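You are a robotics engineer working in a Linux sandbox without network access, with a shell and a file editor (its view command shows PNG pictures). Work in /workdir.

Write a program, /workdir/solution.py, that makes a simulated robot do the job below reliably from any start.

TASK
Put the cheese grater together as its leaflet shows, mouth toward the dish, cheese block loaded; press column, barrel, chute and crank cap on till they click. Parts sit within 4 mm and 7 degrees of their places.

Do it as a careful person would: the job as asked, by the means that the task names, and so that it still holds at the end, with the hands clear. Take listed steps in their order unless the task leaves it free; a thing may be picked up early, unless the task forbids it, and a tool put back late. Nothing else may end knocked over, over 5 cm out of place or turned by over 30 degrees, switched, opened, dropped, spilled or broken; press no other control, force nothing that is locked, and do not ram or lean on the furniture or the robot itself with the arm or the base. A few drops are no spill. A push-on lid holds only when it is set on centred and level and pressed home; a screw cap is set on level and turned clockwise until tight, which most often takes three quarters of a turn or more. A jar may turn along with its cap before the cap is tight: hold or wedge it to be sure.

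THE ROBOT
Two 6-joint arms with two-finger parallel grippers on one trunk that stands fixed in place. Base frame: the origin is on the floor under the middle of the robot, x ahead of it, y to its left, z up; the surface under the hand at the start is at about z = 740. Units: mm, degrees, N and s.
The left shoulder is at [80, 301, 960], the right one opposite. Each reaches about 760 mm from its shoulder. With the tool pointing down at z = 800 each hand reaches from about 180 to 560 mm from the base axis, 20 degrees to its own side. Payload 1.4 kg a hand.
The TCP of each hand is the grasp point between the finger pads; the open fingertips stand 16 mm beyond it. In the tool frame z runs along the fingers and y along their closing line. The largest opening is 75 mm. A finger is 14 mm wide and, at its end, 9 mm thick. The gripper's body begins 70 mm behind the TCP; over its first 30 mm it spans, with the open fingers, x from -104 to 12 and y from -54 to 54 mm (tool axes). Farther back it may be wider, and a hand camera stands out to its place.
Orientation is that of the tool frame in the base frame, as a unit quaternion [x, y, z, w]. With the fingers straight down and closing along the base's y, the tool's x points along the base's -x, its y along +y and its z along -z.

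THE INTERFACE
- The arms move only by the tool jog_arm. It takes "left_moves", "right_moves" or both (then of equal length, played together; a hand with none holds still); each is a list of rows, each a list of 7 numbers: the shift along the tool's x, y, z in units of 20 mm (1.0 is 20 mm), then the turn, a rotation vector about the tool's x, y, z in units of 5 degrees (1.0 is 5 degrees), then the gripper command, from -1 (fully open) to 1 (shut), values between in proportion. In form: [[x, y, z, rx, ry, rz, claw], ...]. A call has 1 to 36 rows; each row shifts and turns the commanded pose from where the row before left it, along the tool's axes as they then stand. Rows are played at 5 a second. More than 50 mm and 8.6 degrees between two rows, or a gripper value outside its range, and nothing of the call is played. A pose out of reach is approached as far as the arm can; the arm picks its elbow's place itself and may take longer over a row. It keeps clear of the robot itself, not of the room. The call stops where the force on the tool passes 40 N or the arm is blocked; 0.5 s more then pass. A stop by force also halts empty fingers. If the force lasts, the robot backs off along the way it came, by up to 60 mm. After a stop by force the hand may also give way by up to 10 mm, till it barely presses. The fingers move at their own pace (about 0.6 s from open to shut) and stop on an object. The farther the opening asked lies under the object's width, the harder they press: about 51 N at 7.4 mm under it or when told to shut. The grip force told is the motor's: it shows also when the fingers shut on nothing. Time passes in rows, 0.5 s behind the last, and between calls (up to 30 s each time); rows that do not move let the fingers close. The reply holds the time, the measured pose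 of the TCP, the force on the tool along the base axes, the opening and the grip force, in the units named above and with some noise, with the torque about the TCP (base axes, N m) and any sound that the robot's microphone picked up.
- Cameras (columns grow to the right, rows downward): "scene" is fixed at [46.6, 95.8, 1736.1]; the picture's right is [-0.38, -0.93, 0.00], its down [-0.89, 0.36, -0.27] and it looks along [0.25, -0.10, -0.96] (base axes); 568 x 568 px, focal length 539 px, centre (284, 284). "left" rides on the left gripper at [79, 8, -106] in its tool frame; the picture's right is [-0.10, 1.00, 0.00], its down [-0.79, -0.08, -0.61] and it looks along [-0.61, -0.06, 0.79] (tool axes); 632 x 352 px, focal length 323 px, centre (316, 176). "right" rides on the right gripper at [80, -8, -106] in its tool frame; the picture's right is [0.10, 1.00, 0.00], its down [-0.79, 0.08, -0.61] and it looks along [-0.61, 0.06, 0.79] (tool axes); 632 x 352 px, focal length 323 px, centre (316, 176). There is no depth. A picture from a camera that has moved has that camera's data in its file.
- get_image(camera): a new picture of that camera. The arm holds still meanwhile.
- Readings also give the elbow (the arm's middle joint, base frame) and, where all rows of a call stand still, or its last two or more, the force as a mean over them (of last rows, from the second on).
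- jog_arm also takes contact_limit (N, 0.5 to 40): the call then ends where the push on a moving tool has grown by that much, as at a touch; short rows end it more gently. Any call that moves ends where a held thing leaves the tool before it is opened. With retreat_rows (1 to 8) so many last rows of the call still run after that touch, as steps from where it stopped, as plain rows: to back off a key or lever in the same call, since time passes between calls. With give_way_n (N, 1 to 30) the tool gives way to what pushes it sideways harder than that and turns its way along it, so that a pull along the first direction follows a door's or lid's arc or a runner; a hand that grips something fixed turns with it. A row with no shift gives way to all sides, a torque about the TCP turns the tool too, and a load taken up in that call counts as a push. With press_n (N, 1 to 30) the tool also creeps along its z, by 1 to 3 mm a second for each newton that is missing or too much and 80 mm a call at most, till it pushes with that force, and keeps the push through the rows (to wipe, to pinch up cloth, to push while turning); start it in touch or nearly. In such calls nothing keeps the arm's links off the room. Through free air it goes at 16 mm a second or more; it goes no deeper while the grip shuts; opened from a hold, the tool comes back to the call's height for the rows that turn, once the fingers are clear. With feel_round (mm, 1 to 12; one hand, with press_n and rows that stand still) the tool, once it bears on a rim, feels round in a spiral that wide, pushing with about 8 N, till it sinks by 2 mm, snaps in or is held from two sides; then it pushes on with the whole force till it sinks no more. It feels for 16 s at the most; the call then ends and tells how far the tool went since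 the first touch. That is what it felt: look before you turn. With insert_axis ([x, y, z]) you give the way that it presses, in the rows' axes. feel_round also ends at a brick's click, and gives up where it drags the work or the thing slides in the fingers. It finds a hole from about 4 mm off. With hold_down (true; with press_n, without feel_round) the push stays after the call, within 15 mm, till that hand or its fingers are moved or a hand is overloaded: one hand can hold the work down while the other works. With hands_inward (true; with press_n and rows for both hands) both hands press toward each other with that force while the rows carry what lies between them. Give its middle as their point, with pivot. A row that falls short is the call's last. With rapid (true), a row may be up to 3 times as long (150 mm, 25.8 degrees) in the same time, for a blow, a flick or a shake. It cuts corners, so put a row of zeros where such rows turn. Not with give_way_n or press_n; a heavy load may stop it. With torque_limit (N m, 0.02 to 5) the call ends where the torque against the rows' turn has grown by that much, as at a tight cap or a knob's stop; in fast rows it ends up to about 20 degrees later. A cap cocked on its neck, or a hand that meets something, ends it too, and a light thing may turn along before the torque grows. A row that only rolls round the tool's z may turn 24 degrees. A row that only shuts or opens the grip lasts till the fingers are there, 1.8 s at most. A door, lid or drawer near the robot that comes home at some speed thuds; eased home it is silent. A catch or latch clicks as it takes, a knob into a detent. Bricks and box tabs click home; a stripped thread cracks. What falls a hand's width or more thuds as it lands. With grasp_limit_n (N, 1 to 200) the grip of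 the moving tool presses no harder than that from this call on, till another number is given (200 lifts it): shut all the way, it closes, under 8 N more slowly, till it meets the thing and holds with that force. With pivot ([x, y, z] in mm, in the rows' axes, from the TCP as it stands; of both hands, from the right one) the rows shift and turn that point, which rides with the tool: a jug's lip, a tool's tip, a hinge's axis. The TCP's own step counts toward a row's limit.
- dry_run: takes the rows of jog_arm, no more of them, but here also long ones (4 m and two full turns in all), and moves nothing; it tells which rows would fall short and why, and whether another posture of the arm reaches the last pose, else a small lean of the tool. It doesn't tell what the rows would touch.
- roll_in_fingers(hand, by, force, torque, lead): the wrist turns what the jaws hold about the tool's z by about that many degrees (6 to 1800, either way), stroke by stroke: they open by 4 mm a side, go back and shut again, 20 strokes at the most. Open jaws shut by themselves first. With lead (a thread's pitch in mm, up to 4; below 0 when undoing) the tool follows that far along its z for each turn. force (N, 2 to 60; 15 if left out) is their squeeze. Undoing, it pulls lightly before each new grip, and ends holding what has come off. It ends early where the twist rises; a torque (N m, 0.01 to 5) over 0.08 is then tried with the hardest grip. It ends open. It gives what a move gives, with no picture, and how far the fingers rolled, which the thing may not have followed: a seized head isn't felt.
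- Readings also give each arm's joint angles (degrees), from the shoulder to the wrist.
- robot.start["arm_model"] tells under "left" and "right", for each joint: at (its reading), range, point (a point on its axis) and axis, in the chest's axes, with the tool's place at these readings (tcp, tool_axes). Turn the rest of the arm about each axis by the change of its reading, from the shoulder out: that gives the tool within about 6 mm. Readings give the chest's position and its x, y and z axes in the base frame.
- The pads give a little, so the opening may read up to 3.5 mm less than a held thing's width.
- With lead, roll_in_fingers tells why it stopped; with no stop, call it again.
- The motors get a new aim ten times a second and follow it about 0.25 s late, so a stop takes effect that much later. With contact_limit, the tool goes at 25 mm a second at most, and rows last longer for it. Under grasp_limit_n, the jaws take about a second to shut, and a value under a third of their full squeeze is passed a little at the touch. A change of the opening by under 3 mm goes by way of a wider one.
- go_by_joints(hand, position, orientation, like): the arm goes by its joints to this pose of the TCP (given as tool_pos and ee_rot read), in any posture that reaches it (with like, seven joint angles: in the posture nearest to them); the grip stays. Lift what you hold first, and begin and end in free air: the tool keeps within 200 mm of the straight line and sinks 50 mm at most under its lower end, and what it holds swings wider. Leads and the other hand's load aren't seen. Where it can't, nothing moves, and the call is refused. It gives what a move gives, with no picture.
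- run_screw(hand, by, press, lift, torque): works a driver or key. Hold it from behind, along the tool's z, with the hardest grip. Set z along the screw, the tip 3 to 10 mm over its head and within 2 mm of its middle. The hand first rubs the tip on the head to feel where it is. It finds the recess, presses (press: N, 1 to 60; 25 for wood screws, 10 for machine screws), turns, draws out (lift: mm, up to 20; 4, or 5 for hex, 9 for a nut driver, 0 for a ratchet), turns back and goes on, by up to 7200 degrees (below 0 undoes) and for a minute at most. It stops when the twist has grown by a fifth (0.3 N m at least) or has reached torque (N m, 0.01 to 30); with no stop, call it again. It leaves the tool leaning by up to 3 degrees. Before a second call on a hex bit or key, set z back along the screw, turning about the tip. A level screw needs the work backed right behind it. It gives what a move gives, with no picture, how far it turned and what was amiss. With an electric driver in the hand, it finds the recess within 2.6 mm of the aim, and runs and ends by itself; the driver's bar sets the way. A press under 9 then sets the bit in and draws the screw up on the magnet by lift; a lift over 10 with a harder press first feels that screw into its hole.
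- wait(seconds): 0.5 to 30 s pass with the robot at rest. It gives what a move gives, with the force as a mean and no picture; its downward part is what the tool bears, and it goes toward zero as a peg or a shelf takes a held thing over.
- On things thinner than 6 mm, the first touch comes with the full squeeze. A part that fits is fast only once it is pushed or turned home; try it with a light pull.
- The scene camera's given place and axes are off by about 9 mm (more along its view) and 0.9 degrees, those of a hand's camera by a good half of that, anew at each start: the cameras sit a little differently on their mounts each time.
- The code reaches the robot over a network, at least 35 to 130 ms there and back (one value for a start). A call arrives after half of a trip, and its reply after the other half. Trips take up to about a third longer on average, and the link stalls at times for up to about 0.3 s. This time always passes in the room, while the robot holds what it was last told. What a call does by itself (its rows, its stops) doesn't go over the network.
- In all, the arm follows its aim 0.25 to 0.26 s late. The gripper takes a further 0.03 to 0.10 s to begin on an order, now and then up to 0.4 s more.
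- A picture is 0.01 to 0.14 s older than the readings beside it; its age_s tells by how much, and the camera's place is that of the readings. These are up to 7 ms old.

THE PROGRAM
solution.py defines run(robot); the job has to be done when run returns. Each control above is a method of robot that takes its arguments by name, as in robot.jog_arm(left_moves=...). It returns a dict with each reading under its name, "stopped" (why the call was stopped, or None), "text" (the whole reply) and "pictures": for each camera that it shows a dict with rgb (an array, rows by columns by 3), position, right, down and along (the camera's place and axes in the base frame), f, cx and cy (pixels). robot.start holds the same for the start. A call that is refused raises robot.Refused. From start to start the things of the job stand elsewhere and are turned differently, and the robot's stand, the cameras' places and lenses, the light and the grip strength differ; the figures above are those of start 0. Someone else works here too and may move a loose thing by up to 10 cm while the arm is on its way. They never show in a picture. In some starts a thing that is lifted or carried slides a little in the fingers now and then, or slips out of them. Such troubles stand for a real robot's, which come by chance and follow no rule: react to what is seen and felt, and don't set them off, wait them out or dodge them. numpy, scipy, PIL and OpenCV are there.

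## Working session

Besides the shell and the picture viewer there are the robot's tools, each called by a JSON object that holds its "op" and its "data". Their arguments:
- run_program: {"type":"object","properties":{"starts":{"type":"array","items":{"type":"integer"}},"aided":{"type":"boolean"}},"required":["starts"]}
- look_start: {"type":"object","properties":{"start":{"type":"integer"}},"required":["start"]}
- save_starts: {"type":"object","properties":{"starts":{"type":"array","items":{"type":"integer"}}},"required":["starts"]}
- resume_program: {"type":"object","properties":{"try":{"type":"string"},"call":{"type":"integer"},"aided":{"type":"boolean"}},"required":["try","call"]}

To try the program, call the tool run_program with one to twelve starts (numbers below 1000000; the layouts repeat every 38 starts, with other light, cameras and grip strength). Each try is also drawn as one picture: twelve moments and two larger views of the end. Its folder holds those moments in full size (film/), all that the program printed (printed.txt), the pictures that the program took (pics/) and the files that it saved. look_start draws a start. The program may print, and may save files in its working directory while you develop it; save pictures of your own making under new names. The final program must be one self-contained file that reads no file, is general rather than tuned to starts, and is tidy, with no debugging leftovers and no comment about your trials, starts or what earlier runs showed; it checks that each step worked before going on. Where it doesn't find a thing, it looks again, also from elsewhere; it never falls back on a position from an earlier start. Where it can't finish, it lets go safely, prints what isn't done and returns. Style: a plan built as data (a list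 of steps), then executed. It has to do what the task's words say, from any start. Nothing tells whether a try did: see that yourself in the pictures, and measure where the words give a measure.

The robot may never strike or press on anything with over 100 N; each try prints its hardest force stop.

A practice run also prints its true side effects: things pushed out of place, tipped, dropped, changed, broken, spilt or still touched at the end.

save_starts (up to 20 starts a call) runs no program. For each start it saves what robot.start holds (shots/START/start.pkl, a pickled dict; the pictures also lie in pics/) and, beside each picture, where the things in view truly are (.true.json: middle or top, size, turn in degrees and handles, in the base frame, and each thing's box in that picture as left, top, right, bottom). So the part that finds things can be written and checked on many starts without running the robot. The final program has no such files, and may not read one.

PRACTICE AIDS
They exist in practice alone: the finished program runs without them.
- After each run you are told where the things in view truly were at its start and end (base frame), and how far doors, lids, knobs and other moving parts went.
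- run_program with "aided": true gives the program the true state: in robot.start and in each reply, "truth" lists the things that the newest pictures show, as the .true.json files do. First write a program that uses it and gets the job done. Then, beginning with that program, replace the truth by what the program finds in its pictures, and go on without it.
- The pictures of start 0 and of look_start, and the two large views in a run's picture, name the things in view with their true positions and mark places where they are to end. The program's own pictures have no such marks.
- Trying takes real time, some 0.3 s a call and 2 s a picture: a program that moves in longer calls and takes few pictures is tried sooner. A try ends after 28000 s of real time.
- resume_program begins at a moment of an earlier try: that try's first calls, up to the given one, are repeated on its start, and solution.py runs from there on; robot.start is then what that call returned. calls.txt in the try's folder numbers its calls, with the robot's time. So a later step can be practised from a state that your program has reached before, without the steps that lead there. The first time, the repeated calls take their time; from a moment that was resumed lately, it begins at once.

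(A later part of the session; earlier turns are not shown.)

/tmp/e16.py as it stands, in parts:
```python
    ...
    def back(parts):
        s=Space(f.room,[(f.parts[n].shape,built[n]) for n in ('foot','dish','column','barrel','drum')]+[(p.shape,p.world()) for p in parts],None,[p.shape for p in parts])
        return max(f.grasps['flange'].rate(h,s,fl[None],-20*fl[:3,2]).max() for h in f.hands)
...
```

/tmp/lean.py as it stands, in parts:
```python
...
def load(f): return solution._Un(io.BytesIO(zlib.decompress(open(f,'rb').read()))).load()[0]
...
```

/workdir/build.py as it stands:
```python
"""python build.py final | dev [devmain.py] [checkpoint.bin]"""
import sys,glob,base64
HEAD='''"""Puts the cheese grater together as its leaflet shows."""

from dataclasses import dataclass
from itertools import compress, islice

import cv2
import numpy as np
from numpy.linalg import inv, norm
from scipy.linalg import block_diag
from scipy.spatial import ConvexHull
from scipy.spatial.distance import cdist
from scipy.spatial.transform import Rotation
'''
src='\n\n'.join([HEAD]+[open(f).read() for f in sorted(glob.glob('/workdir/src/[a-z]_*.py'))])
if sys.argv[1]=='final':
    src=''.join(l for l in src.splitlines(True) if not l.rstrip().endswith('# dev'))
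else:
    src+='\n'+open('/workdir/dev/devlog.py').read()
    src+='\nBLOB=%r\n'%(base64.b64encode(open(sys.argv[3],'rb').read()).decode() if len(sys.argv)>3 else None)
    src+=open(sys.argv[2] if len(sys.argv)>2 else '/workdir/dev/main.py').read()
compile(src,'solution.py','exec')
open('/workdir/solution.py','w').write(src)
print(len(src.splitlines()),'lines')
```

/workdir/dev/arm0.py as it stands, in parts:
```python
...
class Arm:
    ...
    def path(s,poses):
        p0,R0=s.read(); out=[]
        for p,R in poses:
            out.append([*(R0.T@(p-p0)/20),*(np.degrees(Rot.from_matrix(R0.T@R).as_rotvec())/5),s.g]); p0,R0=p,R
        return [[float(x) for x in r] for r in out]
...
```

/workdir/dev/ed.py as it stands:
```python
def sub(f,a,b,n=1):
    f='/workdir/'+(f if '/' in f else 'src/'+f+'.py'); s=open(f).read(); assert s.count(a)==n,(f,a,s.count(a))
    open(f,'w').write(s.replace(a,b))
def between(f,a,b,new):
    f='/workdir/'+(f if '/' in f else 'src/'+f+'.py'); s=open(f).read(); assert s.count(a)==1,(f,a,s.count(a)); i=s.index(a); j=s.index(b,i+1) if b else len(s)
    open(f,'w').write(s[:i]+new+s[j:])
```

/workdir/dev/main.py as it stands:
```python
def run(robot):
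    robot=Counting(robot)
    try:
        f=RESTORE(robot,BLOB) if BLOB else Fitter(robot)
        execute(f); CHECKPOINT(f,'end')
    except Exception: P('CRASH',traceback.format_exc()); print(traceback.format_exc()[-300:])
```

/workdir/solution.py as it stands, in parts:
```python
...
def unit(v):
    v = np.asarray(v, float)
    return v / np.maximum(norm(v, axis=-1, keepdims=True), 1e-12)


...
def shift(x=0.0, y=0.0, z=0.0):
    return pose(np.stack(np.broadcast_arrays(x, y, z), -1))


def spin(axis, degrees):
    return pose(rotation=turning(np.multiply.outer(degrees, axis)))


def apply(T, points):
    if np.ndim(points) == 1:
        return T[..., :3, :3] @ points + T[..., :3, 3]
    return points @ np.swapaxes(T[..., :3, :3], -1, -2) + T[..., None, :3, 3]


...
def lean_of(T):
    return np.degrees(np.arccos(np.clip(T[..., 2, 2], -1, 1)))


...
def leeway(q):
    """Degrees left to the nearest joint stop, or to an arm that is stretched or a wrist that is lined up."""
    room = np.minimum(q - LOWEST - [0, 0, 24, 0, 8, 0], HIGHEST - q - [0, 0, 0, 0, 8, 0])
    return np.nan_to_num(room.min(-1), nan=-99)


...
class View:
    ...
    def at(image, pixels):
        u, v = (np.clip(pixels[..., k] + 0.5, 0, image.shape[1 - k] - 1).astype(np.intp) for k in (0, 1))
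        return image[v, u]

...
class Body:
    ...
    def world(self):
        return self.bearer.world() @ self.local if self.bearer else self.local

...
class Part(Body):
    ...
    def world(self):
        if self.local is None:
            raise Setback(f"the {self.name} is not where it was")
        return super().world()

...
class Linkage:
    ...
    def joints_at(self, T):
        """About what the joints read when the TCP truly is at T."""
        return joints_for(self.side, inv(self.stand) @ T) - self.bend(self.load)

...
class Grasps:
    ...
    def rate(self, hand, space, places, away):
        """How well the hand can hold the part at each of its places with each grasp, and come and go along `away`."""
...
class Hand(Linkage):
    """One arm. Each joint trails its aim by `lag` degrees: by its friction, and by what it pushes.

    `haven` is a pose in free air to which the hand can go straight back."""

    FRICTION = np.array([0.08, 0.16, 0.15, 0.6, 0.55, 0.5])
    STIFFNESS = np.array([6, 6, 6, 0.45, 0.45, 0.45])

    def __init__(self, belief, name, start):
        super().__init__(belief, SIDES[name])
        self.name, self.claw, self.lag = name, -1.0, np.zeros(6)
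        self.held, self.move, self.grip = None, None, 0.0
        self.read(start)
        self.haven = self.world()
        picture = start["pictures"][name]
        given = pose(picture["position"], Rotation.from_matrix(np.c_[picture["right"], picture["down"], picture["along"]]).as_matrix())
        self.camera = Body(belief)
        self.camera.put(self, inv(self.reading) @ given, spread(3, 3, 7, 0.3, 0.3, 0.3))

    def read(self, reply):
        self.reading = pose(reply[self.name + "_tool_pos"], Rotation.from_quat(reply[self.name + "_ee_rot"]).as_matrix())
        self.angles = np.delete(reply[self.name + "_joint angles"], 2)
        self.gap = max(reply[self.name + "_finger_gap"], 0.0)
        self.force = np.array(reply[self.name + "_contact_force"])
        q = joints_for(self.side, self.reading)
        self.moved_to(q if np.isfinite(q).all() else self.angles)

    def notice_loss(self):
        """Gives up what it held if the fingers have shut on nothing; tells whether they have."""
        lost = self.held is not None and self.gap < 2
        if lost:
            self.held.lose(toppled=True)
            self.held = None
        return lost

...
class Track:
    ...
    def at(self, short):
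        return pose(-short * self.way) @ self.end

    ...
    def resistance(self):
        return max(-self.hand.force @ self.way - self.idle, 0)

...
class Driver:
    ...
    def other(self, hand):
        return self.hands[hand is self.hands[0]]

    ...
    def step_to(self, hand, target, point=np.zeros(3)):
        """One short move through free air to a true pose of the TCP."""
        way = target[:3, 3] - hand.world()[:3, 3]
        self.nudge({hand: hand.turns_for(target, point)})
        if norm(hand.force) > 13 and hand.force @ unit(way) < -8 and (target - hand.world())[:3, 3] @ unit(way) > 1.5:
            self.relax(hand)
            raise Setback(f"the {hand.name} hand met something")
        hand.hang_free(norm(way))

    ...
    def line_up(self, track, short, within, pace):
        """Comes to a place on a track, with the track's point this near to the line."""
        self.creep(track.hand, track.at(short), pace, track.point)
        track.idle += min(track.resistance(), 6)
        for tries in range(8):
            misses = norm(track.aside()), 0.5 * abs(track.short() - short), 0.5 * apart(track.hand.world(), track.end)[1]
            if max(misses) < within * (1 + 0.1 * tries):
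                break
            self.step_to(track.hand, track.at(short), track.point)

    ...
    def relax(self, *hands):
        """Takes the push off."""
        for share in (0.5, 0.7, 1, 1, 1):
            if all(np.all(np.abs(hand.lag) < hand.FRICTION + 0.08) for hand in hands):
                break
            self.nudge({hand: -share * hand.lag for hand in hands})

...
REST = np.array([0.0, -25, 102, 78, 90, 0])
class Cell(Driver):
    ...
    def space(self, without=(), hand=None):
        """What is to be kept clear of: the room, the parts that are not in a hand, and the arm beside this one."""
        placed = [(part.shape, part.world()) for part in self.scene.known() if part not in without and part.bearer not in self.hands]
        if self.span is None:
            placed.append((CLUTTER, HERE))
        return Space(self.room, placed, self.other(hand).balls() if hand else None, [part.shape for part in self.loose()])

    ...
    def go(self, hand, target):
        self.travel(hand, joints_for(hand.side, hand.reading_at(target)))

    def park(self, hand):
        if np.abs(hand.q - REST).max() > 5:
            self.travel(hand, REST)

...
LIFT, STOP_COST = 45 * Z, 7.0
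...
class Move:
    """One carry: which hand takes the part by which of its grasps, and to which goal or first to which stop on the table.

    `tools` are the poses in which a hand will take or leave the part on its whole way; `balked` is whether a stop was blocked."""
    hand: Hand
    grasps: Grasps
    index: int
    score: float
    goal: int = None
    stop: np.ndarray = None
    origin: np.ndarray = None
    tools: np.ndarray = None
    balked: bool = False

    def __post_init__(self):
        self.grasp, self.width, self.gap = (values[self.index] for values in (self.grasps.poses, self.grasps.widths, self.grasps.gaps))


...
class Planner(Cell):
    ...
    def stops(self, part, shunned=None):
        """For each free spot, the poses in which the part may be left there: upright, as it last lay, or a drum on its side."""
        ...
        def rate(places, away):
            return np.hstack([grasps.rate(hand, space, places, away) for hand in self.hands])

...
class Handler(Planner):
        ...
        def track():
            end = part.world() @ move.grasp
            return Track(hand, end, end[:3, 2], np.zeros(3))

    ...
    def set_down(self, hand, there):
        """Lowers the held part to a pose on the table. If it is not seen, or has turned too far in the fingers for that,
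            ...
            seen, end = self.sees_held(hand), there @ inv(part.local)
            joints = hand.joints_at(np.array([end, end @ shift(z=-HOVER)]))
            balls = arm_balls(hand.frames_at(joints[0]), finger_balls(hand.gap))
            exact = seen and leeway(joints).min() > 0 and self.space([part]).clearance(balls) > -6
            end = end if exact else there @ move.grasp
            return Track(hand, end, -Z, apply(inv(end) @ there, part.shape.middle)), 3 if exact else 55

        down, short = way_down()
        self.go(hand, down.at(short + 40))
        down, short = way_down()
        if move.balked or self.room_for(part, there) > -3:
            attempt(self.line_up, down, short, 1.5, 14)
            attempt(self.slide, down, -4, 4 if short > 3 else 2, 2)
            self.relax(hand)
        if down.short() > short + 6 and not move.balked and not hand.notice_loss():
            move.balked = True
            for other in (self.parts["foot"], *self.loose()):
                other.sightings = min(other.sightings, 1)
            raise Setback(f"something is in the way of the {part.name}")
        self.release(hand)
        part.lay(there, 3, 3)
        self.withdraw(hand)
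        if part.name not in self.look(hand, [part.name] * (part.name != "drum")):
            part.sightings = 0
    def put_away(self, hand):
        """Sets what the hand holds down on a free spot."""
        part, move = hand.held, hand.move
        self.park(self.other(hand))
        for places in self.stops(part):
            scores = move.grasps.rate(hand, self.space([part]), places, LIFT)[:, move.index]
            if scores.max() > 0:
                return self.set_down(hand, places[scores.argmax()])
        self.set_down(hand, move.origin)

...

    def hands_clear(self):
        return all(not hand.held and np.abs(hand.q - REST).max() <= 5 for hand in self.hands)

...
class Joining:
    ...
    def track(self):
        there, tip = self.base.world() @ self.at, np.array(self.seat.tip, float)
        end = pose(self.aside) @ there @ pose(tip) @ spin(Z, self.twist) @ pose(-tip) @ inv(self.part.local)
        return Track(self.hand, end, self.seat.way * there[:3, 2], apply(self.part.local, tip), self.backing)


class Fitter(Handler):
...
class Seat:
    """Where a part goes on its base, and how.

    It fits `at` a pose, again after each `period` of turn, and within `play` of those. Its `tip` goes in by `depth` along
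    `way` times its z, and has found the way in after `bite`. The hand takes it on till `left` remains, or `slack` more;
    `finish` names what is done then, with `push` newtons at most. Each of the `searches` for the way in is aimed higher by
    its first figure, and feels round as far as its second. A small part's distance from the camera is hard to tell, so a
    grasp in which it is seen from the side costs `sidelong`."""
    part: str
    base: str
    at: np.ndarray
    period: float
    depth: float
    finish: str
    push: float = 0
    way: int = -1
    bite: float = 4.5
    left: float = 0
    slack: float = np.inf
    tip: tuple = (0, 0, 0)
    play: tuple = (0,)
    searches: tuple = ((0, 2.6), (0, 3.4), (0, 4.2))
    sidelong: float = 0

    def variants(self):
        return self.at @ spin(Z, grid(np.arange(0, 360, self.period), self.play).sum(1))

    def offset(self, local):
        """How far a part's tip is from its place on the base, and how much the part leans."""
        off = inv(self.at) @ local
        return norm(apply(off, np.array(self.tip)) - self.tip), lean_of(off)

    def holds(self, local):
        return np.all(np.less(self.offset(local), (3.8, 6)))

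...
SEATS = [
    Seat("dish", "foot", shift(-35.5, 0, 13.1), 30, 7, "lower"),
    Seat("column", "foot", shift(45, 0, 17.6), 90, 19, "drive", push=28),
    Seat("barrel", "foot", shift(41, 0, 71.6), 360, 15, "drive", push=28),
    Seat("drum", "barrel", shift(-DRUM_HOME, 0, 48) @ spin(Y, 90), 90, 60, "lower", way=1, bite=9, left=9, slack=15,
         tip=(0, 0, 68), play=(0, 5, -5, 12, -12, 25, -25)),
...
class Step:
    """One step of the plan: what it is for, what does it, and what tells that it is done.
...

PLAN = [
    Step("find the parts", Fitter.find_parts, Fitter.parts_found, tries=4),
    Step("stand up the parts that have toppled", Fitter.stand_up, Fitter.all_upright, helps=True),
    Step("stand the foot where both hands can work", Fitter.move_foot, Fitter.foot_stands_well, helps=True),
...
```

```bash
cd /workdir; export OMP_NUM_THREADS=1 OPENBLAS_NUM_THREADS=1; sed -n '200,222p' runs/042_start399/calls.txt | tr '\n' ';'; echo; python - <<'E'
import json,glob,os,numpy as np
run='042_start399'
C=[int(l.split()[0]) for l in open(f'runs/{run}/calls.txt') if 'get_image' in l]
F=sorted([f for f in glob.glob(f'runs/{run}/pics/*.png') if not os.path.basename(f).startswith('000')],key=lambda f:int(os.path.basename(f).split('_')[0]))
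for c,f in zip(C,F):
    if 155<c<245 and os.path.exists(f[:-4]+'.json'):
        d=json.load(open(f[:-4]+'.json')); print(c,os.path.basename(f),{k:np.round(v,2).tolist() for k,v in d.items() if k in('position','along','right')})
E
grep -h -i "seated.*dish" runs/0[34]*/printed.txt runs/02[5-9]*/printed.txt 2>/dev/null | cut -c1-170 | tail -40; sed -n '/^def linkage/,$p' src/a_geometry.py | head -70; grep -n "def joints_at" -A12 src/e_belief.py; grep -n "def reading_at" -A10 src/e_belief.py
```

```text
200 271.5 s jog_arm;201 271.6 s get_image;202 275.8 s jog_arm;203 276.9 s jog_arm;204 276.9 s get_image;205 278.7 s jog_arm;206 278.8 s get_image;207 280.8 s jog_arm;208 280.8 s get_image;209 283.2 s jog_arm;210 285.3 s jog_arm;211 286.0 s jog_arm;212 286.1 s get_image;213 287.6 s jog_arm;214 288.6 s jog_arm;215 289.6 s jog_arm;216 290.6 s jog_arm;217 291.6 s jog_arm;218 292.6 s jog_arm;219 293.5 s jog_arm;220 294.5 s jog_arm;221 294.6 s get_image;222 295.8 s jog_arm;
157 185_left.png {'position': [330.5, 363.9, 906.0], 'right': [0.39, 0.92, 0.03], 'along': [0.73, -0.29, -0.62]}
160 188_left.png {'position': [399.6, 220.1, 971.0], 'right': [0.93, 0.38, 0.02], 'along': [0.31, -0.72, -0.62]}
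163 191_left.png {'position': [396.3, 218.4, 930.1], 'right': [0.93, 0.37, -0.01], 'along': [0.27, -0.71, -0.64]}
166 195_right.png {'position': [235.0, -23.7, 851.2], 'right': [-0.27, 0.53, 0.8], 'along': [0.86, 0.5, -0.04]}
175 205_left.png {'position': [395.5, 218.6, 929.7], 'right': [0.93, 0.37, -0.02], 'along': [0.27, -0.71, -0.65]}
178 208_left.png {'position': [463.0, 136.4, 913.7], 'right': [0.26, 0.96, 0.02], 'along': [0.75, -0.19, -0.63]}
197 229_left.png {'position': [315.7, 243.9, 1029.0], 'right': [0.63, 0.78, 0.01], 'along': [0.46, -0.37, -0.81]}
201 234_right.png {'position': [403.3, -115.8, 1004.3], 'right': [-0.06, 1.0, 0.06], 'along': [0.77, 0.08, -0.63]}
204 237_left.png {'position': [140.7, 307.0, 1141.0], 'right': [0.11, 0.99, 0.05], 'along': [0.89, -0.07, -0.45]}
206 239_left.png {'position': [140.6, 307.0, 1140.9], 'right': [0.11, 0.99, 0.05], 'along': [0.89, -0.07, -0.45]}
208 241_left.png {'position': [140.6, 307.0, 1140.9], 'right': [0.11, 0.99, 0.05], 'along': [0.89, -0.07, -0.45]}
212 246_left.png {'position': [86.7, 306.3, 1132.5], 'right': [0.08, 0.99, 0.06], 'along': [0.99, -0.08, -0.13]}
221 255_left.png {'position': [86.4, 307.6, 1131.4], 'right': [0.07, 1.0, 0.06], 'along': [0.99, -0.07, -0.14]}
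223 257_left.png {'position': [86.4, 307.6, 1131.4], 'right': [0.08, 1.0, 0.06], 'along': [0.99, -0.07, -0.14]}
225 259_left.png {'position': [86.4, 307.6, 1131.3], 'right': [0.08, 1.0, 0.06], 'along': [0.99, -0.07, -0.14]}
227 261_left.png {'position': [86.4, 307.6, 1131.3], 'right': [0.08, 1.0, 0.06], 'along': [0.99, -0.07, -0.14]}
229 263_left.png {'position': [86.4, 307.6, 1131.3], 'right': [0.08, 1.0, 0.06], 'along': [0.99, -0.07, -0.14]}
231 266_left.png {'position': [86.4, 307.6, 1131.3], 'right': [0.08, 1.0, 0.06], 'along': [0.99, -0.07, -0.14]}
239 274_left.png {'position': [86.3, 306.8, 1131.0], 'right': [0.08, 1.0, 0.06], 'along': [0.99, -0.07, -0.14]}
241 276_left.png {'position': [86.3, 306.8, 1131.0], 'right': [0.08, 1.0, 0.06], 'along': [0.99, -0.07, -0.14]}
243 278_left.png {'position': [86.3, 306.8, 1131.1], 'right': [0.08, 1.0, 0.06], 'along': [0.99, -0.07, -0.14]}
def linkage(side, q):
    """The frames of the six joints and of the TCP at these joint angles."""
    T, frames = HERE, []
    angles = np.moveaxis(q - np.array([0, 0, 0, 0, 90, 0]), -1, 0)
    for link, axis, angle in zip((shoulder(side), 20 * X, UPPER_ARM, FOREARM, WRIST, 0 * X), joint_axes(side), angles):
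        T = T @ pose(link, turning(np.multiply.outer(angle, axis)))
        frames.append(T)
    return frames + [T @ pose(HAND)]


def joints_for(side, T):
    """The joint angles that put the TCP at T; not a number where it is out of reach."""
    wrist = apply(T, -HAND) - shoulder(side)
    swing = np.arctan2(wrist[..., 1], wrist[..., 0])
    M = turning(np.multiply.outer(-np.degrees(swing), Z)) @ T[..., :3, :3]
    lean = np.arcsin(np.clip(-M[..., 1, 2], -1, 1))
    pitch = (np.arctan2(M[..., 0, 2], M[..., 2, 2]) + 1) % (2 * np.pi) - 1
    roll = np.arctan2(M[..., 1, 0], M[..., 1, 1])
    out = norm(wrist[..., :2], axis=-1) - 20 - WRIST[2] * np.sin(pitch)
    up = wrist[..., 2] - WRIST[2] * np.cos(pitch)
    a, b = norm(UPPER_ARM), norm(FOREARM)
    cosine = (out ** 2 + up ** 2 - a * a - b * b) / (2 * a * b)
    bend = np.arccos(np.where(np.abs(cosine) < 1, cosine, np.nan))
    lift = np.arctan2(out, up) - np.arctan2(b * np.sin(bend), a + b * cosine)
    elbow = bend - np.arctan2(FOREARM[0], FOREARM[2])
    angles = [-side * swing, lift, elbow, pitch - lift - elbow, np.pi / 2 - side * lean, -side * roll]
    return np.degrees(np.stack(angles, -1))


def leeway(q):
    """Degrees left to the nearest joint stop, or to an arm that is stretched or a wrist that is lined up."""
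    room = np.minimum(q - LOWEST - [0, 0, 24, 0, 8, 0], HIGHEST - q - [0, 0, 0, 0, 8, 0])
    return np.nan_to_num(room.min(-1), nan=-99)
179:    def joints_at(self, T):
180-        """About what the joints read when the TCP truly is at T."""
181-        return joints_for(self.side, inv(self.stand) @ T) - self.bend(self.load)
182-
183-    def reading_at(self, T):
184-        """What the TCP reads when it truly is at T."""
185-        q = self.joints_at(T)
186-        return linkage(self.side, q + self.bend(self.load) - self.bend(self.load_at(q)))[-1]
187-
188-    def world(self):
189-        return self.frames[-1]
190-
191-    def rates(self):
183:    def reading_at(self, T):
184-        """What the TCP reads when it truly is at T."""
185-        q = self.joints_at(T)
186-        return linkage(self.side, q + self.bend(self.load) - self.bend(self.load_at(q)))[-1]
187-
188-    def world(self):
189-        return self.frames[-1]
190-
191-    def rates(self):
192-        into = inv(self.world())
193-        joints = np.array([adjoint(into @ frame)[:, 3:] @ axis for frame, axis in zip(self.frames, joint_axes(self.side))]).T
```

```bash
cd /workdir; ls runs/039_* -d | head -3; ls $(ls -d runs/039_* | head -1); grep -n '"seated"' -A8 dev/*.py src/*.py | cut -c1-260 | head -24; grep -r -h -i "seated" runs/03[0-9]*/*.txt runs/040*/*.txt 2>/dev/null | grep dish | cut -c1-200 | tail -45
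```

```text
runs/039_start312
runs/039_start313
runs/039_start320
calls.txt
ck_0000.bin
ck_0047.bin
ck_0087.bin
ck_0143.bin
ck_0228.bin
ck_0311.bin
ck_0504.bin
ck_0721.bin
ck_0966.bin
ck_1057.bin
ck_1168.bin
ck_1229.bin
ck_1337.bin
ck_1338.bin
film
film.png
log.txt
look_0022.jpg
look_0025.jpg
look_0028.jpg
look_0031.jpg
look_0035.jpg
look_0038.jpg
look_0041.jpg
look_0044.jpg
look_0047.jpg
look_0051.jpg
look_0055.jpg
look_0067.jpg
look_0069.jpg
look_0072.jpg
look_0087.jpg
look_0091.jpg
look_0097.jpg
look_0107.jpg
look_0110.jpg
look_0113.jpg
look_0116.jpg
look_0122.jpg
look_0143.jpg
look_0147.jpg
look_0152.jpg
look_0167.jpg
look_0170.jpg
look_0173.jpg
look_0176.jpg
look_0182.jpg
look_0228.jpg
look_0232.jpg
look_0237.jpg
look_0246.jpg
look_0249.jpg
look_0252.jpg
look_0255.jpg
look_0260.jpg
look_0311.jpg
look_0315.jpg
look_0318.jpg
look_0321.jpg
look_0325.jpg
look_0331.jpg
look_0339.jpg
look_0341.jpg
look_0344.jpg
look_0361.jpg
look_0365.jpg
look_0368.jpg
look_0371.jpg
look_0375.jpg
look_0379.jpg
look_0388.jpg
look_0390.jpg
look_0393.jpg
look_0407.jpg
look_0411.jpg
look_0414.jpg
look_0417.jpg
look_0421.jpg
look_0425.jpg
look_0435.jpg
look_0438.jpg
look_0441.jpg
look_0444.jpg
look_0449.jpg
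look_0483.jpg
look_0487.jpg
look_0504.jpg
look_0508.jpg
look_0511.jpg
look_0514.jpg
look_0518.jpg
look_0521.jpg
look_0524.jpg
look_0528.jpg
look_0533.jpg
look_0542.jpg
look_0544.jpg
look_0547.jpg
look_0562.jpg
look_0566.jpg
look_0573.jpg
look_0587.jpg
look_0589.jpg
look_0592.jpg
look_0605.jpg
look_0610.jpg
look_0614.jpg
look_0626.jpg
look_0628.jpg
look_0631.jpg
look_0649.jpg
look_0654.jpg
look_0659.jpg
look_0670.jpg
look_0673.jpg
look_0677.jpg
look_0681.jpg
look_0693.jpg
look_0721.jpg
look_0726.jpg
look_0732.jpg
look_0741.jpg
look_0744.jpg
look_0747.jpg
look_0751.jpg
look_0755.jpg
look_0770.jpg
look_0810.jpg
look_0846.jpg
look_0921.jpg
look_0924.jpg
look_0966.jpg
look_0968.jpg
look_0971.jpg
look_0973.jpg
look_0976.jpg
look_0979.jpg
look_0984.jpg
look_0995.jpg
look_0998.jpg
look_1002.jpg
look_1006.jpg
look_1023.jpg
look_1057.jpg
look_1062.jpg
look_1068.jpg
look_1078.jpg
look_1080.jpg
look_1083.jpg
look_1097.jpg
look_1101.jpg
look_1106.jpg
look_1116.jpg
look_1119.jpg
look_1122.jpg
look_1126.jpg
look_1131.jpg
look_1168.jpg
look_1173.jpg
look_1178.jpg
look_1187.jpg
look_1190.jpg
look_1193.jpg
look_1197.jpg
look_1202.jpg
look_1229.jpg
look_1234.jpg
look_1239.jpg
look_1248.jpg
look_1250.jpg
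look_1253.jpg
look_1266.jpg
look_1269.jpg
look_1274.jpg
look_1285.jpg
look_1288.jpg
look_1291.jpg
look_1295.jpg
look_1300.jpg
look_1337.jpg
pics
printed.txt
solution.py
src/m_fitting.py:276:        LOG("seated", self, part, joining.at)  # dev
src/m_fitting.py-277-
src/m_fitting.py-278-    def leave(self, joining, short):
src/m_fitting.py-279-        """Lets go of a part on its seat and takes the hands away; the drum is first pushed the rest of the way."""
src/m_fitting.py-280-        seat = joining.seat
src/m_fitting.py-281-        joining.part.put(joining.base, joining.at @ shift(z=-seat.way * short), spread(1, 1, 2, 1.5, 1.5, 3))
src/m_fitting.py-282-        self.release(joining.hand)
src/m_fitting.py-283-        self.withdraw(joining.hand)
src/m_fitting.py-284-        self.withdraw(self.other(joining.hand))
[151 207s] SEATED dish True False [-1.   1.   0.1 -0.1  0.7  0. ] truth@151 [327.0, 64.0, 770.0] yaw -20.0 tilt 0 z [753.0, 788.0] | truth@151 [318.0, 100.0, 758.0] yaw 102.0 tilt 0 z [740.0, 776.0]
[143 197s] SEATED dish True False [-0.4 -0.7  0.5 -0.1 -0.1 -0. ] truth@143 [359.0, 131.0, 770.0] yaw -13.0 tilt 0 z [753.0, 788.0] | truth@143 [380.0, 102.0, 758.0] yaw -52.0 tilt 0 z [740.0, 776.0]
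[184 240s] SEATED dish True False [ 0.  -0.2  0.9 -0.1 -0.   0. ] truth@184 [393.0, 23.0, 770.0] yaw 137.0 tilt 0 z [753.0, 788.0] | truth@184 [392.0, 60.0, 758.0] yaw 91.0 tilt 0 z [740.0, 776.0]
[173 244s] SEATED dish True False [ 0.9  0.5  0.4 -0.2  0.6 -0. ] truth@173 [511.0, 189.0, 770.0] yaw -19.0 tilt 0 z [753.0, 788.0] | truth@173 [494.0, 158.0, 758.0] yaw -117.0 tilt 0 z [740.0, 776.0]
[131 178s] SEATED dish True False [-0.2  0.5  0.5  0.  -0.1 -0. ] truth@131 [439.0, 79.0, 770.0] yaw -88.0 tilt 0 z [753.0, 788.0] | truth@131 [425.0, 113.0, 758.0] yaw 112.0 tilt 0 z [740.0, 776.0]
[136 188s] SEATED dish True False [-1.1  0.2  0.6  0.1  0.6 -0. ] truth@136 [401.0, 197.0, 770.0] yaw -122.0 tilt 0 z [753.0, 788.0] | truth@136 [415.0, 166.0, 758.0] yaw -66.0 tilt 0 z [740.0, 776.0]
[187 283s] SEATED dish True False [-0.6  1.   0.2 -0.1 -0.2  0. ] truth@187 [356.0, 100.0, 770.0] yaw 172.0 tilt 0 z [753.0, 788.0] | truth@187 [341.0, 134.0, 758.0] yaw 113.0 tilt 0 z [740.0, 776.0]
[162 209s] SEATED dish True False [ 0.9  1.   0.4 -0.1  0.1  0. ] truth@162 [372.0, 54.0, 770.0] yaw 147.0 tilt 0 z [753.0, 788.0] | truth@162 [367.0, 91.0, 758.0] yaw 97.0 tilt 0 z [740.0, 776.0]
[206 273s] SEATED dish True False [-0.5  0.2  0.8 -0.5 -0.1 -0. ] truth@206 [412.0, 152.0, 770.0] yaw -10.0 tilt 0 z [753.0, 788.0] | truth@206 [395.0, 122.0, 758.0] yaw -119.0 tilt 0 z [740.0, 776.0]
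[210 284s] SEATED dish True False [-0.3  0.4  0.7 -0.   0.  -0. ] truth@210 [353.0, 113.0, 770.0] yaw -128.0 tilt 0 z [753.0, 788.0] | truth@210 [362.0, 77.0, 758.0] yaw -75.0 tilt 0 z [740.0, 776.0]
[98 132s] SEATED dish True False [-0.1  0.9  0.5  0.  -0.  -0. ] truth@98 [271.0, 137.0, 770.0] yaw 99.0 tilt 0 z [753.0, 788.0] | truth@98 [272.0, 101.0, 758.0] yaw -90.0 tilt 0 z [740.0, 776.0]
[99 134s] SEATED dish True False [ 0.7  1.4  0.6 -0.2 -0.3  0. ] truth@99 [321.0, 103.0, 770.0] yaw 70.0 tilt 0 z [753.0, 788.0] | truth@99 [322.0, 68.0, 758.0] yaw -89.0 tilt 0 z [740.0, 776.0]
[156 224s] SEATED dish True False [-1.5  0.7  0.5 -0.3  0.   0. ] truth@156 [309.0, 165.0, 770.0] yaw -137.0 tilt 0 z [753.0, 788.0] | truth@156 [306.0, 130.0, 758.0] yaw -94.0 tilt 0 z [740.0, 776.0]
[115 159s] SEATED dish True False [-1.3  0.6  0.1  0.1 -0.2 -0. ] truth@115 [302.0, 56.0, 770.0] yaw -76.0 tilt 0 z [753.0, 788.0] | truth@115 [314.0, 23.0, 758.0] yaw -70.0 tilt 0 z [740.0, 776.0]
[168 240s] SEATED dish True False [ 0.5 -0.7  0.9  0.1  0.2  0. ] truth@168 [310.0, 26.0, 770.0] yaw 166.0 tilt 0 z [753.0, 788.0] | truth@168 [309.0, -11.0, 758.0] yaw -90.0 tilt 0 z [740.0, 776.0]
[96 136s] SEATED dish True False [-0.8 -0.5  0.7 -0.7  0.1  0. ] truth@96 [464.0, 197.0, 770.0] yaw 106.0 tilt 0 z [753.0, 788.0] | truth@96 [465.0, 162.0, 758.0] yaw -88.0 tilt 0 z [740.0, 776.0]
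[98 135s] SEATED dish True False [-0.5  0.9  0.5  0.1  0.4  0. ] truth@98 [396.0, 128.0, 770.0] yaw 137.0 tilt 0 z [753.0, 788.0] | truth@98 [393.0, 93.0, 758.0] yaw -93.0 tilt 0 z [740.0, 776.0]
[108 151s] SEATED dish True False [ 1.  -0.2  0.9 -0.2 -0.2  0. ] truth@108 [355.0, -17.0, 770.0] yaw -158.0 tilt 0 z [753.0, 788.0] | truth@108 [362.0, 20.0, 758.0] yaw 79.0 tilt 0 z [740.0, 776.0]
[92 136s] SEATED dish True False [-0.8  0.4  0.4 -0.2  0.4 -0. ] truth@92 [402.0, 101.0, 770.0] yaw 51.0 tilt 0 z [753.0, 788.0] | truth@92 [396.0, 67.0, 758.0] yaw -99.0 tilt 0 z [740.0, 776.0]
[104 147s] SEATED dish True False [-1.   0.4  0.6 -0.5 -0.3 -0. ] truth@104 [356.0, 155.0, 770.0] yaw 102.0 tilt 0 z [753.0, 788.0] | truth@104 [355.0, 120.0, 758.0] yaw -90.0 tilt 0 z [740.0, 776.0]
[152 213s] SEATED dish True False [-0.4  1.3  0.6  0.2 -0.   0. ] truth@152 [319.0, 76.0, 770.0] yaw 161.0 tilt 0 z [753.0, 788.0] | truth@152 [314.0, 113.0, 758.0] yaw 99.0 tilt 0 z [740.0, 776.0]
[199 279s] SEATED dish True False [-0.6  0.3  0.9  0.2 -0.1  0. ] truth@199 [423.0, 102.0, 770.0] yaw 32.0 tilt 0 z [753.0, 788.0] | truth@199 [417.0, 138.0, 758.0] yaw 102.0 tilt 0 z [740.0, 776.0]
[143 187s] SEATED dish True False [-0.7  0.   0.3 -0.1  0.2  0. ] truth@143 [358.0, 131.0, 770.0] yaw -4.0 tilt 0 z [753.0, 788.0] | truth@143 [380.0, 102.0, 758.0] yaw -52.0 tilt 0 z [740.0, 776.0]
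[179 236s] SEATED dish True False [-0.6  0.9  0.3 -0.3 -0.   0. ] truth@179 [395.0, 24.0, 770.0] yaw 157.0 tilt 0 z [753.0, 788.0] | truth@179 [395.0, 61.0, 758.0] yaw 91.0 tilt 0 z [740.0, 776.0]
[234 332s] SEATED dish True False [ 0.6  0.9  0.5 -0.3  0.8 -0. ] truth@234 [535.0, 167.0, 770.0] yaw -20.0 tilt 0 z [753.0, 788.0] | truth@234 [533.0, 131.0, 758.0] yaw -92.0 tilt 0 z [740.0, 776.0]
[142 185s] SEATED dish True False [-0.3 -1.5  0.8 -0.3 -0.1  0. ] truth@142 [425.0, 81.0, 770.0] yaw 1.0 tilt 0 z [753.0, 788.0] | truth@142 [410.0, 115.0, 758.0] yaw 113.0 tilt 0 z [740.0, 776.0]
[139 195s] SEATED dish True False [-0.9 -0.3  0.  -0.4  0.6  0. ] truth@139 [403.0, 200.0, 770.0] yaw -87.0 tilt 0 z [753.0, 788.0] | truth@139 [417.0, 168.0, 758.0] yaw -65.0 tilt 0 z [740.0, 776.0]
[236 306s] SEATED dish True False [ 0.5  0.7  0.7 -0.2 -0.2  0. ] truth@236 [330.0, 74.0, 770.0] yaw 43.0 tilt 0 z [753.0, 788.0] | truth@236 [319.0, 108.0, 758.0] yaw 105.0 tilt 0 z [740.0, 776.0]
[231 315s] SEATED dish True False [-0.6  1.1  1.  -0.5 -0.5 -0. ] truth@231 [368.0, 49.0, 770.0] yaw 50.0 tilt 0 z [753.0, 788.0] | truth@231 [364.0, 86.0, 758.0] yaw 97.0 tilt 0 z [740.0, 776.0]
[143 205s] SEATED dish True False [-1.  -0.2  0.8 -0.3 -0.4 -0. ] truth@143 [373.0, 80.0, 770.0] yaw -35.0 tilt 0 z [753.0, 788.0] | truth@143 [359.0, 49.0, 758.0] yaw -114.0 tilt 0 z [740.0, 776.0]
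[186 257s] SEATED dish True False [ 0.8  1.5  0.7 -0.  -0.1  0. ] truth@186 [280.0, 103.0, 770.0] yaw -143.0 tilt 0 z [753.0, 788.0] | truth@186 [288.0, 69.0, 758.0] yaw -75.0 tilt 0 z [740.0, 776.0]
[173 231s] SEATED dish True False [-0.5  0.7  0.2 -0.2  1.1 -0. ] truth@173 [424.0, 100.0, 770.0] yaw 30.0 tilt 0 z [753.0, 788.0] | truth@173 [410.0, 134.0, 758.0] yaw 112.0 tilt 0 z [740.0, 776.0]
[104 141s] SEATED dish True False [-0.9 -0.6  0.9 -0.7  0.1 -0. ] truth@104 [464.0, 197.0, 770.0] yaw 107.0 tilt 0 z [753.0, 788.0] | truth@104 [465.0, 163.0, 758.0] yaw -88.0 tilt 0 z [740.0, 776.0]
[121 167s] SEATED dish True False [-0.1  0.2  0.4 -0.1 -0.1  0. ] truth@121 [396.0, 128.0, 770.0] yaw 144.0 tilt 0 z [753.0, 788.0] | truth@121 [393.0, 93.0, 758.0] yaw -93.0 tilt 0 z [740.0, 776.0]
[116 158s] SEATED dish True False [ 0.5  0.5  0.6 -0.2  0.1  0. ] truth@116 [356.0, -16.0, 770.0] yaw -133.0 tilt 0 z [753.0, 788.0] | truth@116 [362.0, 20.0, 758.0] yaw 79.0 tilt 0 z [740.0, 776.0]
[97 135s] SEATED dish True False [-0.9  0.5  0.4  0.1  0.5 -0. ] truth@97 [402.0, 101.0, 770.0] yaw 73.0 tilt 0 z [753.0, 788.0] | truth@97 [396.0, 67.0, 758.0] yaw -99.0 tilt 0 z [740.0, 776.0]
[100 134s] SEATED dish True False [-1.   0.6  0.6 -0.4 -0.2 -0. ] truth@100 [356.0, 155.0, 770.0] yaw 106.0 tilt 0 z [753.0, 788.0] | truth@100 [355.0, 120.0, 758.0] yaw -90.0 tilt 0 z [740.0, 776.0]
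[100 136s] SEATED dish True False [-1.4 -1.3  0.3 -0.3  0.1 -0. ] truth@100 [377.0, 92.0, 770.0] yaw 123.0 tilt 0 z [753.0, 788.0] | truth@100 [382.0, 127.0, 758.0] yaw 83.0 tilt 0 z [740.0, 776.0]
[107 149s] SEATED dish True False [-0.5  1.6  0.1  0.7  0.3 -0. ] truth@107 [322.0, 60.0, 770.0] yaw -36.0 tilt 0 z [753.0, 788.0] | truth@107 [326.0, 96.0, 758.0] yaw 83.0 tilt 0 z [740.0, 776.0]
[104 141s] SEATED dish True False [-1.4  1.2  0.1 -0.1  1.  -0. ] truth@104 [329.0, 35.0, 770.0] yaw 166.0 tilt 0 z [753.0, 788.0] | truth@104 [338.0, 70.0, 758.0] yaw 75.0 tilt 0 z [740.0, 776.0]
[107 153s] SEATED dish True False [-0.9 -1.1  1.1 -0.1  0.1  0. ] truth@107 [364.0, 174.0, 770.0] yaw 77.0 tilt 0 z [753.0, 788.0] | truth@107 [371.0, 138.0, 758.0] yaw -79.0 tilt 0 z [740.0, 776.0]
[99 140s] SEATED dish True False [-0.   0.3  0.8  0.1 -0.4  0. ] truth@99 [404.0, -1.0, 770.0] yaw -50.0 tilt 0 z [753.0, 788.0] | truth@99 [396.0, 35.0, 758.0] yaw 102.0 tilt 0 z [740.0, 776.0]
[150 205s] SEATED dish True False [-0.6 -0.5  0.5 -0.7 -0.  -0. ] truth@150 [344.0, 119.0, 770.0] yaw 27.0 tilt 0 z [753.0, 788.0] | truth@150 [340.0, 85.0, 758.0] yaw -95.0 tilt 0 z [740.0, 776.0]
[108 158s] SEATED dish True False [-1.6  1.   0.5 -0.3 -0.2 -0. ] truth@108 [383.0, 173.0, 770.0] yaw -40.0 tilt 0 z [753.0, 788.0] | truth@108 [381.0, 138.0, 758.0] yaw -91.0 tilt 0 z [740.0, 776.0]
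[99 134s] SEATED dish True False [-0.8 -0.1  0.9 -0.2  0.  -0. ] truth@99 [395.0, 215.0, 770.0] yaw 161.0 tilt 0 z [753.0, 788.0] | truth@99 [389.0, 179.0, 758.0] yaw -97.0 tilt 0 z [740.0, 776.0]
```

```bash
cd /workdir; export OMP_NUM_THREADS=1 OPENBLAS_NUM_THREADS=1; python - <<'E'
exec(open('/workdir/dev/ed.py').read())
sub('z_main','''    grasp in which it is seen from the side costs `sidelong`."""''','''    grasp in which it is seen from the side costs `sidelong`. It sits if its point `mark` above the tip is `within` so many
    millimetres of its place, and it leans by less than so many degrees."""''')
sub('z_main','''    sidelong: float = 0
''','''    sidelong: float = 0
    mark: float = 0
    within: tuple = (3.8, 6)
''')
sub('z_main','''        """How far a part's tip is from its place on the base, and how much the part leans."""
        off = inv(self.at) @ local
        return norm(apply(off, np.array(self.tip)) - self.tip), lean_of(off)''','''        """How far a part's mark is from its place on the base, and how much the part leans."""
        off, mark = inv(self.at) @ local, self.mark * Z + self.tip
        return norm(apply(off, mark) - mark), lean_of(off)''')
sub('z_main','np.less(self.offset(local), (3.8, 6))','np.less(self.offset(local), self.within)')
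sub('z_main','30, 7, "lower"),','30, 7, "lower", mark=30, within=(3.2, 3.5)),')
sub('z_main','''PLAN = [
''','''PLAN = [
    Step("empty the hands", Fitter.recover, Fitter.hands_empty, tries=3),
''')
sub('l_skills','''    def hands_clear(self):
        return all(not hand.held and np.abs(hand.q - REST).max() <= 5 for hand in self.hands)''','''    def hands_empty(self):
        return not any(hand.held for hand in self.hands)

    def hands_clear(self):
        return self.hands_empty() and all(np.abs(hand.q - REST).max() <= 5 for hand in self.hands)''')
sub('l_skills','''        """Sets what the hand holds down on a free spot."""
        part, move = hand.held, hand.move
        self.park(self.other(hand))
        for places in self.stops(part):
            scores = move.grasps.rate(hand, self.space([part]), places, LIFT)[:, move.index]
            if scores.max() > 0:
                return self.set_down(hand, places[scores.argmax()])
        self.set_down(hand, move.origin)''','''        """Sets what the hand holds down on a free spot, or where it came from; at each new try on another."""
        part, move = hand.held, hand.move
        self.park(self.other(hand))
        move.tries += 1
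        rated = ((places, move.grasps.rate(hand, self.space([part]), places, LIFT)[:, move.index]) for places in self.stops(part))
        usable = [*islice((places[scores.argmax()] for places, scores in rated if scores.max() > 0), move.tries), move.origin]
        self.set_down(hand, usable[(move.tries - 1) % len(usable)])''')
sub('l_skills','''        self.go(hand, down.at(short + 40))
''','''        self.go(hand, down.at(short + 40 if leeway(hand.joints_at(down.at(short + 40))) > -3 else max(short, 43)))
''')
sub('l_skills','if move.balked or self.room_for','if move.balks or self.room_for')
sub('l_skills','''and not move.balked and not hand.notice_loss():
            move.balked = True''','''and move.balks < 2 and not hand.notice_loss():
            move.balks += 1''')
sub('k_planner','''on its whole way; `balked` is whether a stop was blocked."""''','''on its whole way. `tries` counts the tries to put it
    away, `balks` the stops that were blocked."""''')
sub('k_planner','''    balked: bool = False''','''    tries: int = 0
    balks: int = 0''')
sub('i_driver','''    `haven` is a pose in free air to which the hand can go straight back."""''','''    `haven` is a pose in free air to which the hand can go straight back. Friction can read like a touch, so each
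    touch in free air raises the `allowance` for it."""''')
sub('i_driver','self.held, self.move, self.grip = None, None, 0.0','self.held, self.move, self.grip, self.allowance = None, None, 0.0, 0.0')
sub('i_driver','''        if norm(hand.force) > 13 and hand.force @ unit(way) < -8 and (target - hand.world())[:3, 3] @ unit(way) > 1.5:
            self.relax(hand)''','''        resisted = min(norm(hand.force) - 13, -hand.force @ unit(way) - 8) > hand.allowance
        if resisted and (target - hand.world())[:3, 3] @ unit(way) > 1.5:
            hand.allowance = min(hand.allowance + 2.5, 5)
            self.relax(hand)''')
sub('i_driver','track.idle += min(track.resistance(), 6)','track.idle += min(track.resistance(), 6 + track.hand.allowance)')
E
grep -n "balked" src/* ; python build.py final && python dev/lint.py; diff /tmp/solution_042.py solution.py; python - <<'E'
import solution as s, numpy as np
d=s.SEATS[0]
print(d.offset(d.at@s.shift(1.5,1.2,0.8)@s.spin(s.Y,1.0)), d.holds(d.at@s.shift(1.5,1.2,0.8)@s.spin(s.Y,1.0)), d.holds(d.at@s.shift(2,0,2)@s.spin(s.Y,3.)))
print([ (x.part, x.holds(x.at), x.offset(x.variants()[-1])) for x in s.SEATS])
E
```

```text
2641 lines
unused globals ['run']
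stored only set()
unused local hides {'_eye'}
long [1022, 1195, 1583, 1859]
1266c1266,1267
<     `haven` is a pose in free air to which the hand can go straight back."""
---
>     `haven` is a pose in free air to which the hand can go straight back. Friction can read like a touch, so each
>     touch in free air raises the `allowance` for it."""
1274c1275
<         self.held, self.move, self.grip = None, None, 0.0
---
>         self.held, self.move, self.grip, self.allowance = None, None, 0.0, 0.0
1450c1451,1453
<         if norm(hand.force) > 13 and hand.force @ unit(way) < -8 and (target - hand.world())[:3, 3] @ unit(way) > 1.5:
---
>         resisted = min(norm(hand.force) - 13, -hand.force @ unit(way) - 8) > hand.allowance
>         if resisted and (target - hand.world())[:3, 3] @ unit(way) > 1.5:
>             hand.allowance = min(hand.allowance + 2.5, 5)
1466c1469
<         track.idle += min(track.resistance(), 6)
---
>         track.idle += min(track.resistance(), 6 + track.hand.allowance)
1723c1726,1727
<     `tools` are the poses in which a hand will take or leave the part on its whole way; `balked` is whether a stop was blocked."""
---
>     `tools` are the poses in which a hand will take or leave the part on its whole way. `tries` counts the tries to put it
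>     away, `balks` the stops that were blocked."""
1732c1736,1737
<     balked: bool = False
---
>     tries: int = 0
>     balks: int = 0
1998c2003
<         self.go(hand, down.at(short + 40))
---
>         self.go(hand, down.at(short + 40 if leeway(hand.joints_at(down.at(short + 40))) > -3 else max(short, 43)))
2000c2005
<         if move.balked or self.room_for(part, there) > -3:
---
>         if move.balks or self.room_for(part, there) > -3:
2004,2005c2009,2010
<         if down.short() > short + 6 and not move.balked and not hand.notice_loss():
<             move.balked = True
---
>         if down.short() > short + 6 and move.balks < 2 and not hand.notice_loss():
>             move.balks += 1
2016c2021
<         """Sets what the hand holds down on a free spot."""
---
>         """Sets what the hand holds down on a free spot, or where it came from; at each new try on another."""
2019,2023c2024,2027
<         for places in self.stops(part):
<             scores = move.grasps.rate(hand, self.space([part]), places, LIFT)[:, move.index]
<             if scores.max() > 0:
<                 return self.set_down(hand, places[scores.argmax()])
<         self.set_down(hand, move.origin)
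---
>         move.tries += 1
>         rated = ((places, move.grasps.rate(hand, self.space([part]), places, LIFT)[:, move.index]) for places in self.stops(part))
>         usable = [*islice((places[scores.argmax()] for places, scores in rated if scores.max() > 0), move.tries), move.origin]
>         self.set_down(hand, usable[(move.tries - 1) % len(usable)])
2155a2160,2162
>     def hands_empty(self):
>         return not any(hand.held for hand in self.hands)
> 
2157c2164
<         return all(not hand.held and np.abs(hand.q - REST).max() <= 5 for hand in self.hands)
---
>         return self.hands_empty() and all(np.abs(hand.q - REST).max() <= 5 for hand in self.hands)
2518c2525,2526
<     grasp in which it is seen from the side costs `sidelong`."""
---
>     grasp in which it is seen from the side costs `sidelong`. It sits if its point `mark` above the tip is `within` so many
>     millimetres of its place, and it leans by less than so many degrees."""
2533a2542,2543
>     mark: float = 0
>     within: tuple = (3.8, 6)
2539,2541c2549,2551
<         """How far a part's tip is from its place on the base, and how much the part leans."""
<         off = inv(self.at) @ local
<         return norm(apply(off, np.array(self.tip)) - self.tip), lean_of(off)
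---
>         """How far a part's mark is from its place on the base, and how much the part leans."""
>         off, mark = inv(self.at) @ local, self.mark * Z + self.tip
>         return norm(apply(off, mark) - mark), lean_of(off)
2544c2554
<         return np.all(np.less(self.offset(local), (3.8, 6)))
---
>         return np.all(np.less(self.offset(local), self.within))
2559c2569
<     Seat("dish", "foot", shift(-35.5, 0, 13.1), 30, 7, "lower"),
---
>     Seat("dish", "foot", shift(-35.5, 0, 13.1), 30, 7, "lower", mark=30, within=(3.2, 3.5)),
2586a2597
>     Step("empty the hands", Fitter.recover, Fitter.hands_empty, tries=3),
(np.float64(2.4834561935653436), np.float64(0.9999999999999002)) True False
[('dish', np.True_, (np.float64(0.0), np.float64(0.0))), ('column', np.True_, (np.float64(0.0), np.float64(0.0))), ('barrel', np.True_, (np.float64(0.0), np.float64(0.0))), ('drum', np.True_, (np.float64(0.0), np.float64(0.0))), ('crank', np.True_, (np.float64(0.0), np.float64(0.0))), ('cap', np.True_, (np.float64(0.0), np.float64(0.0))), ('chute', np.True_, (np.float64(0.0), np.float64(0.0))), ('cheese', np.True_, (np.float64(0.0), np.float64(0.0))), ('pusher', np.True_, (np.float64(0.0), np.float64(0.0)))]
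```

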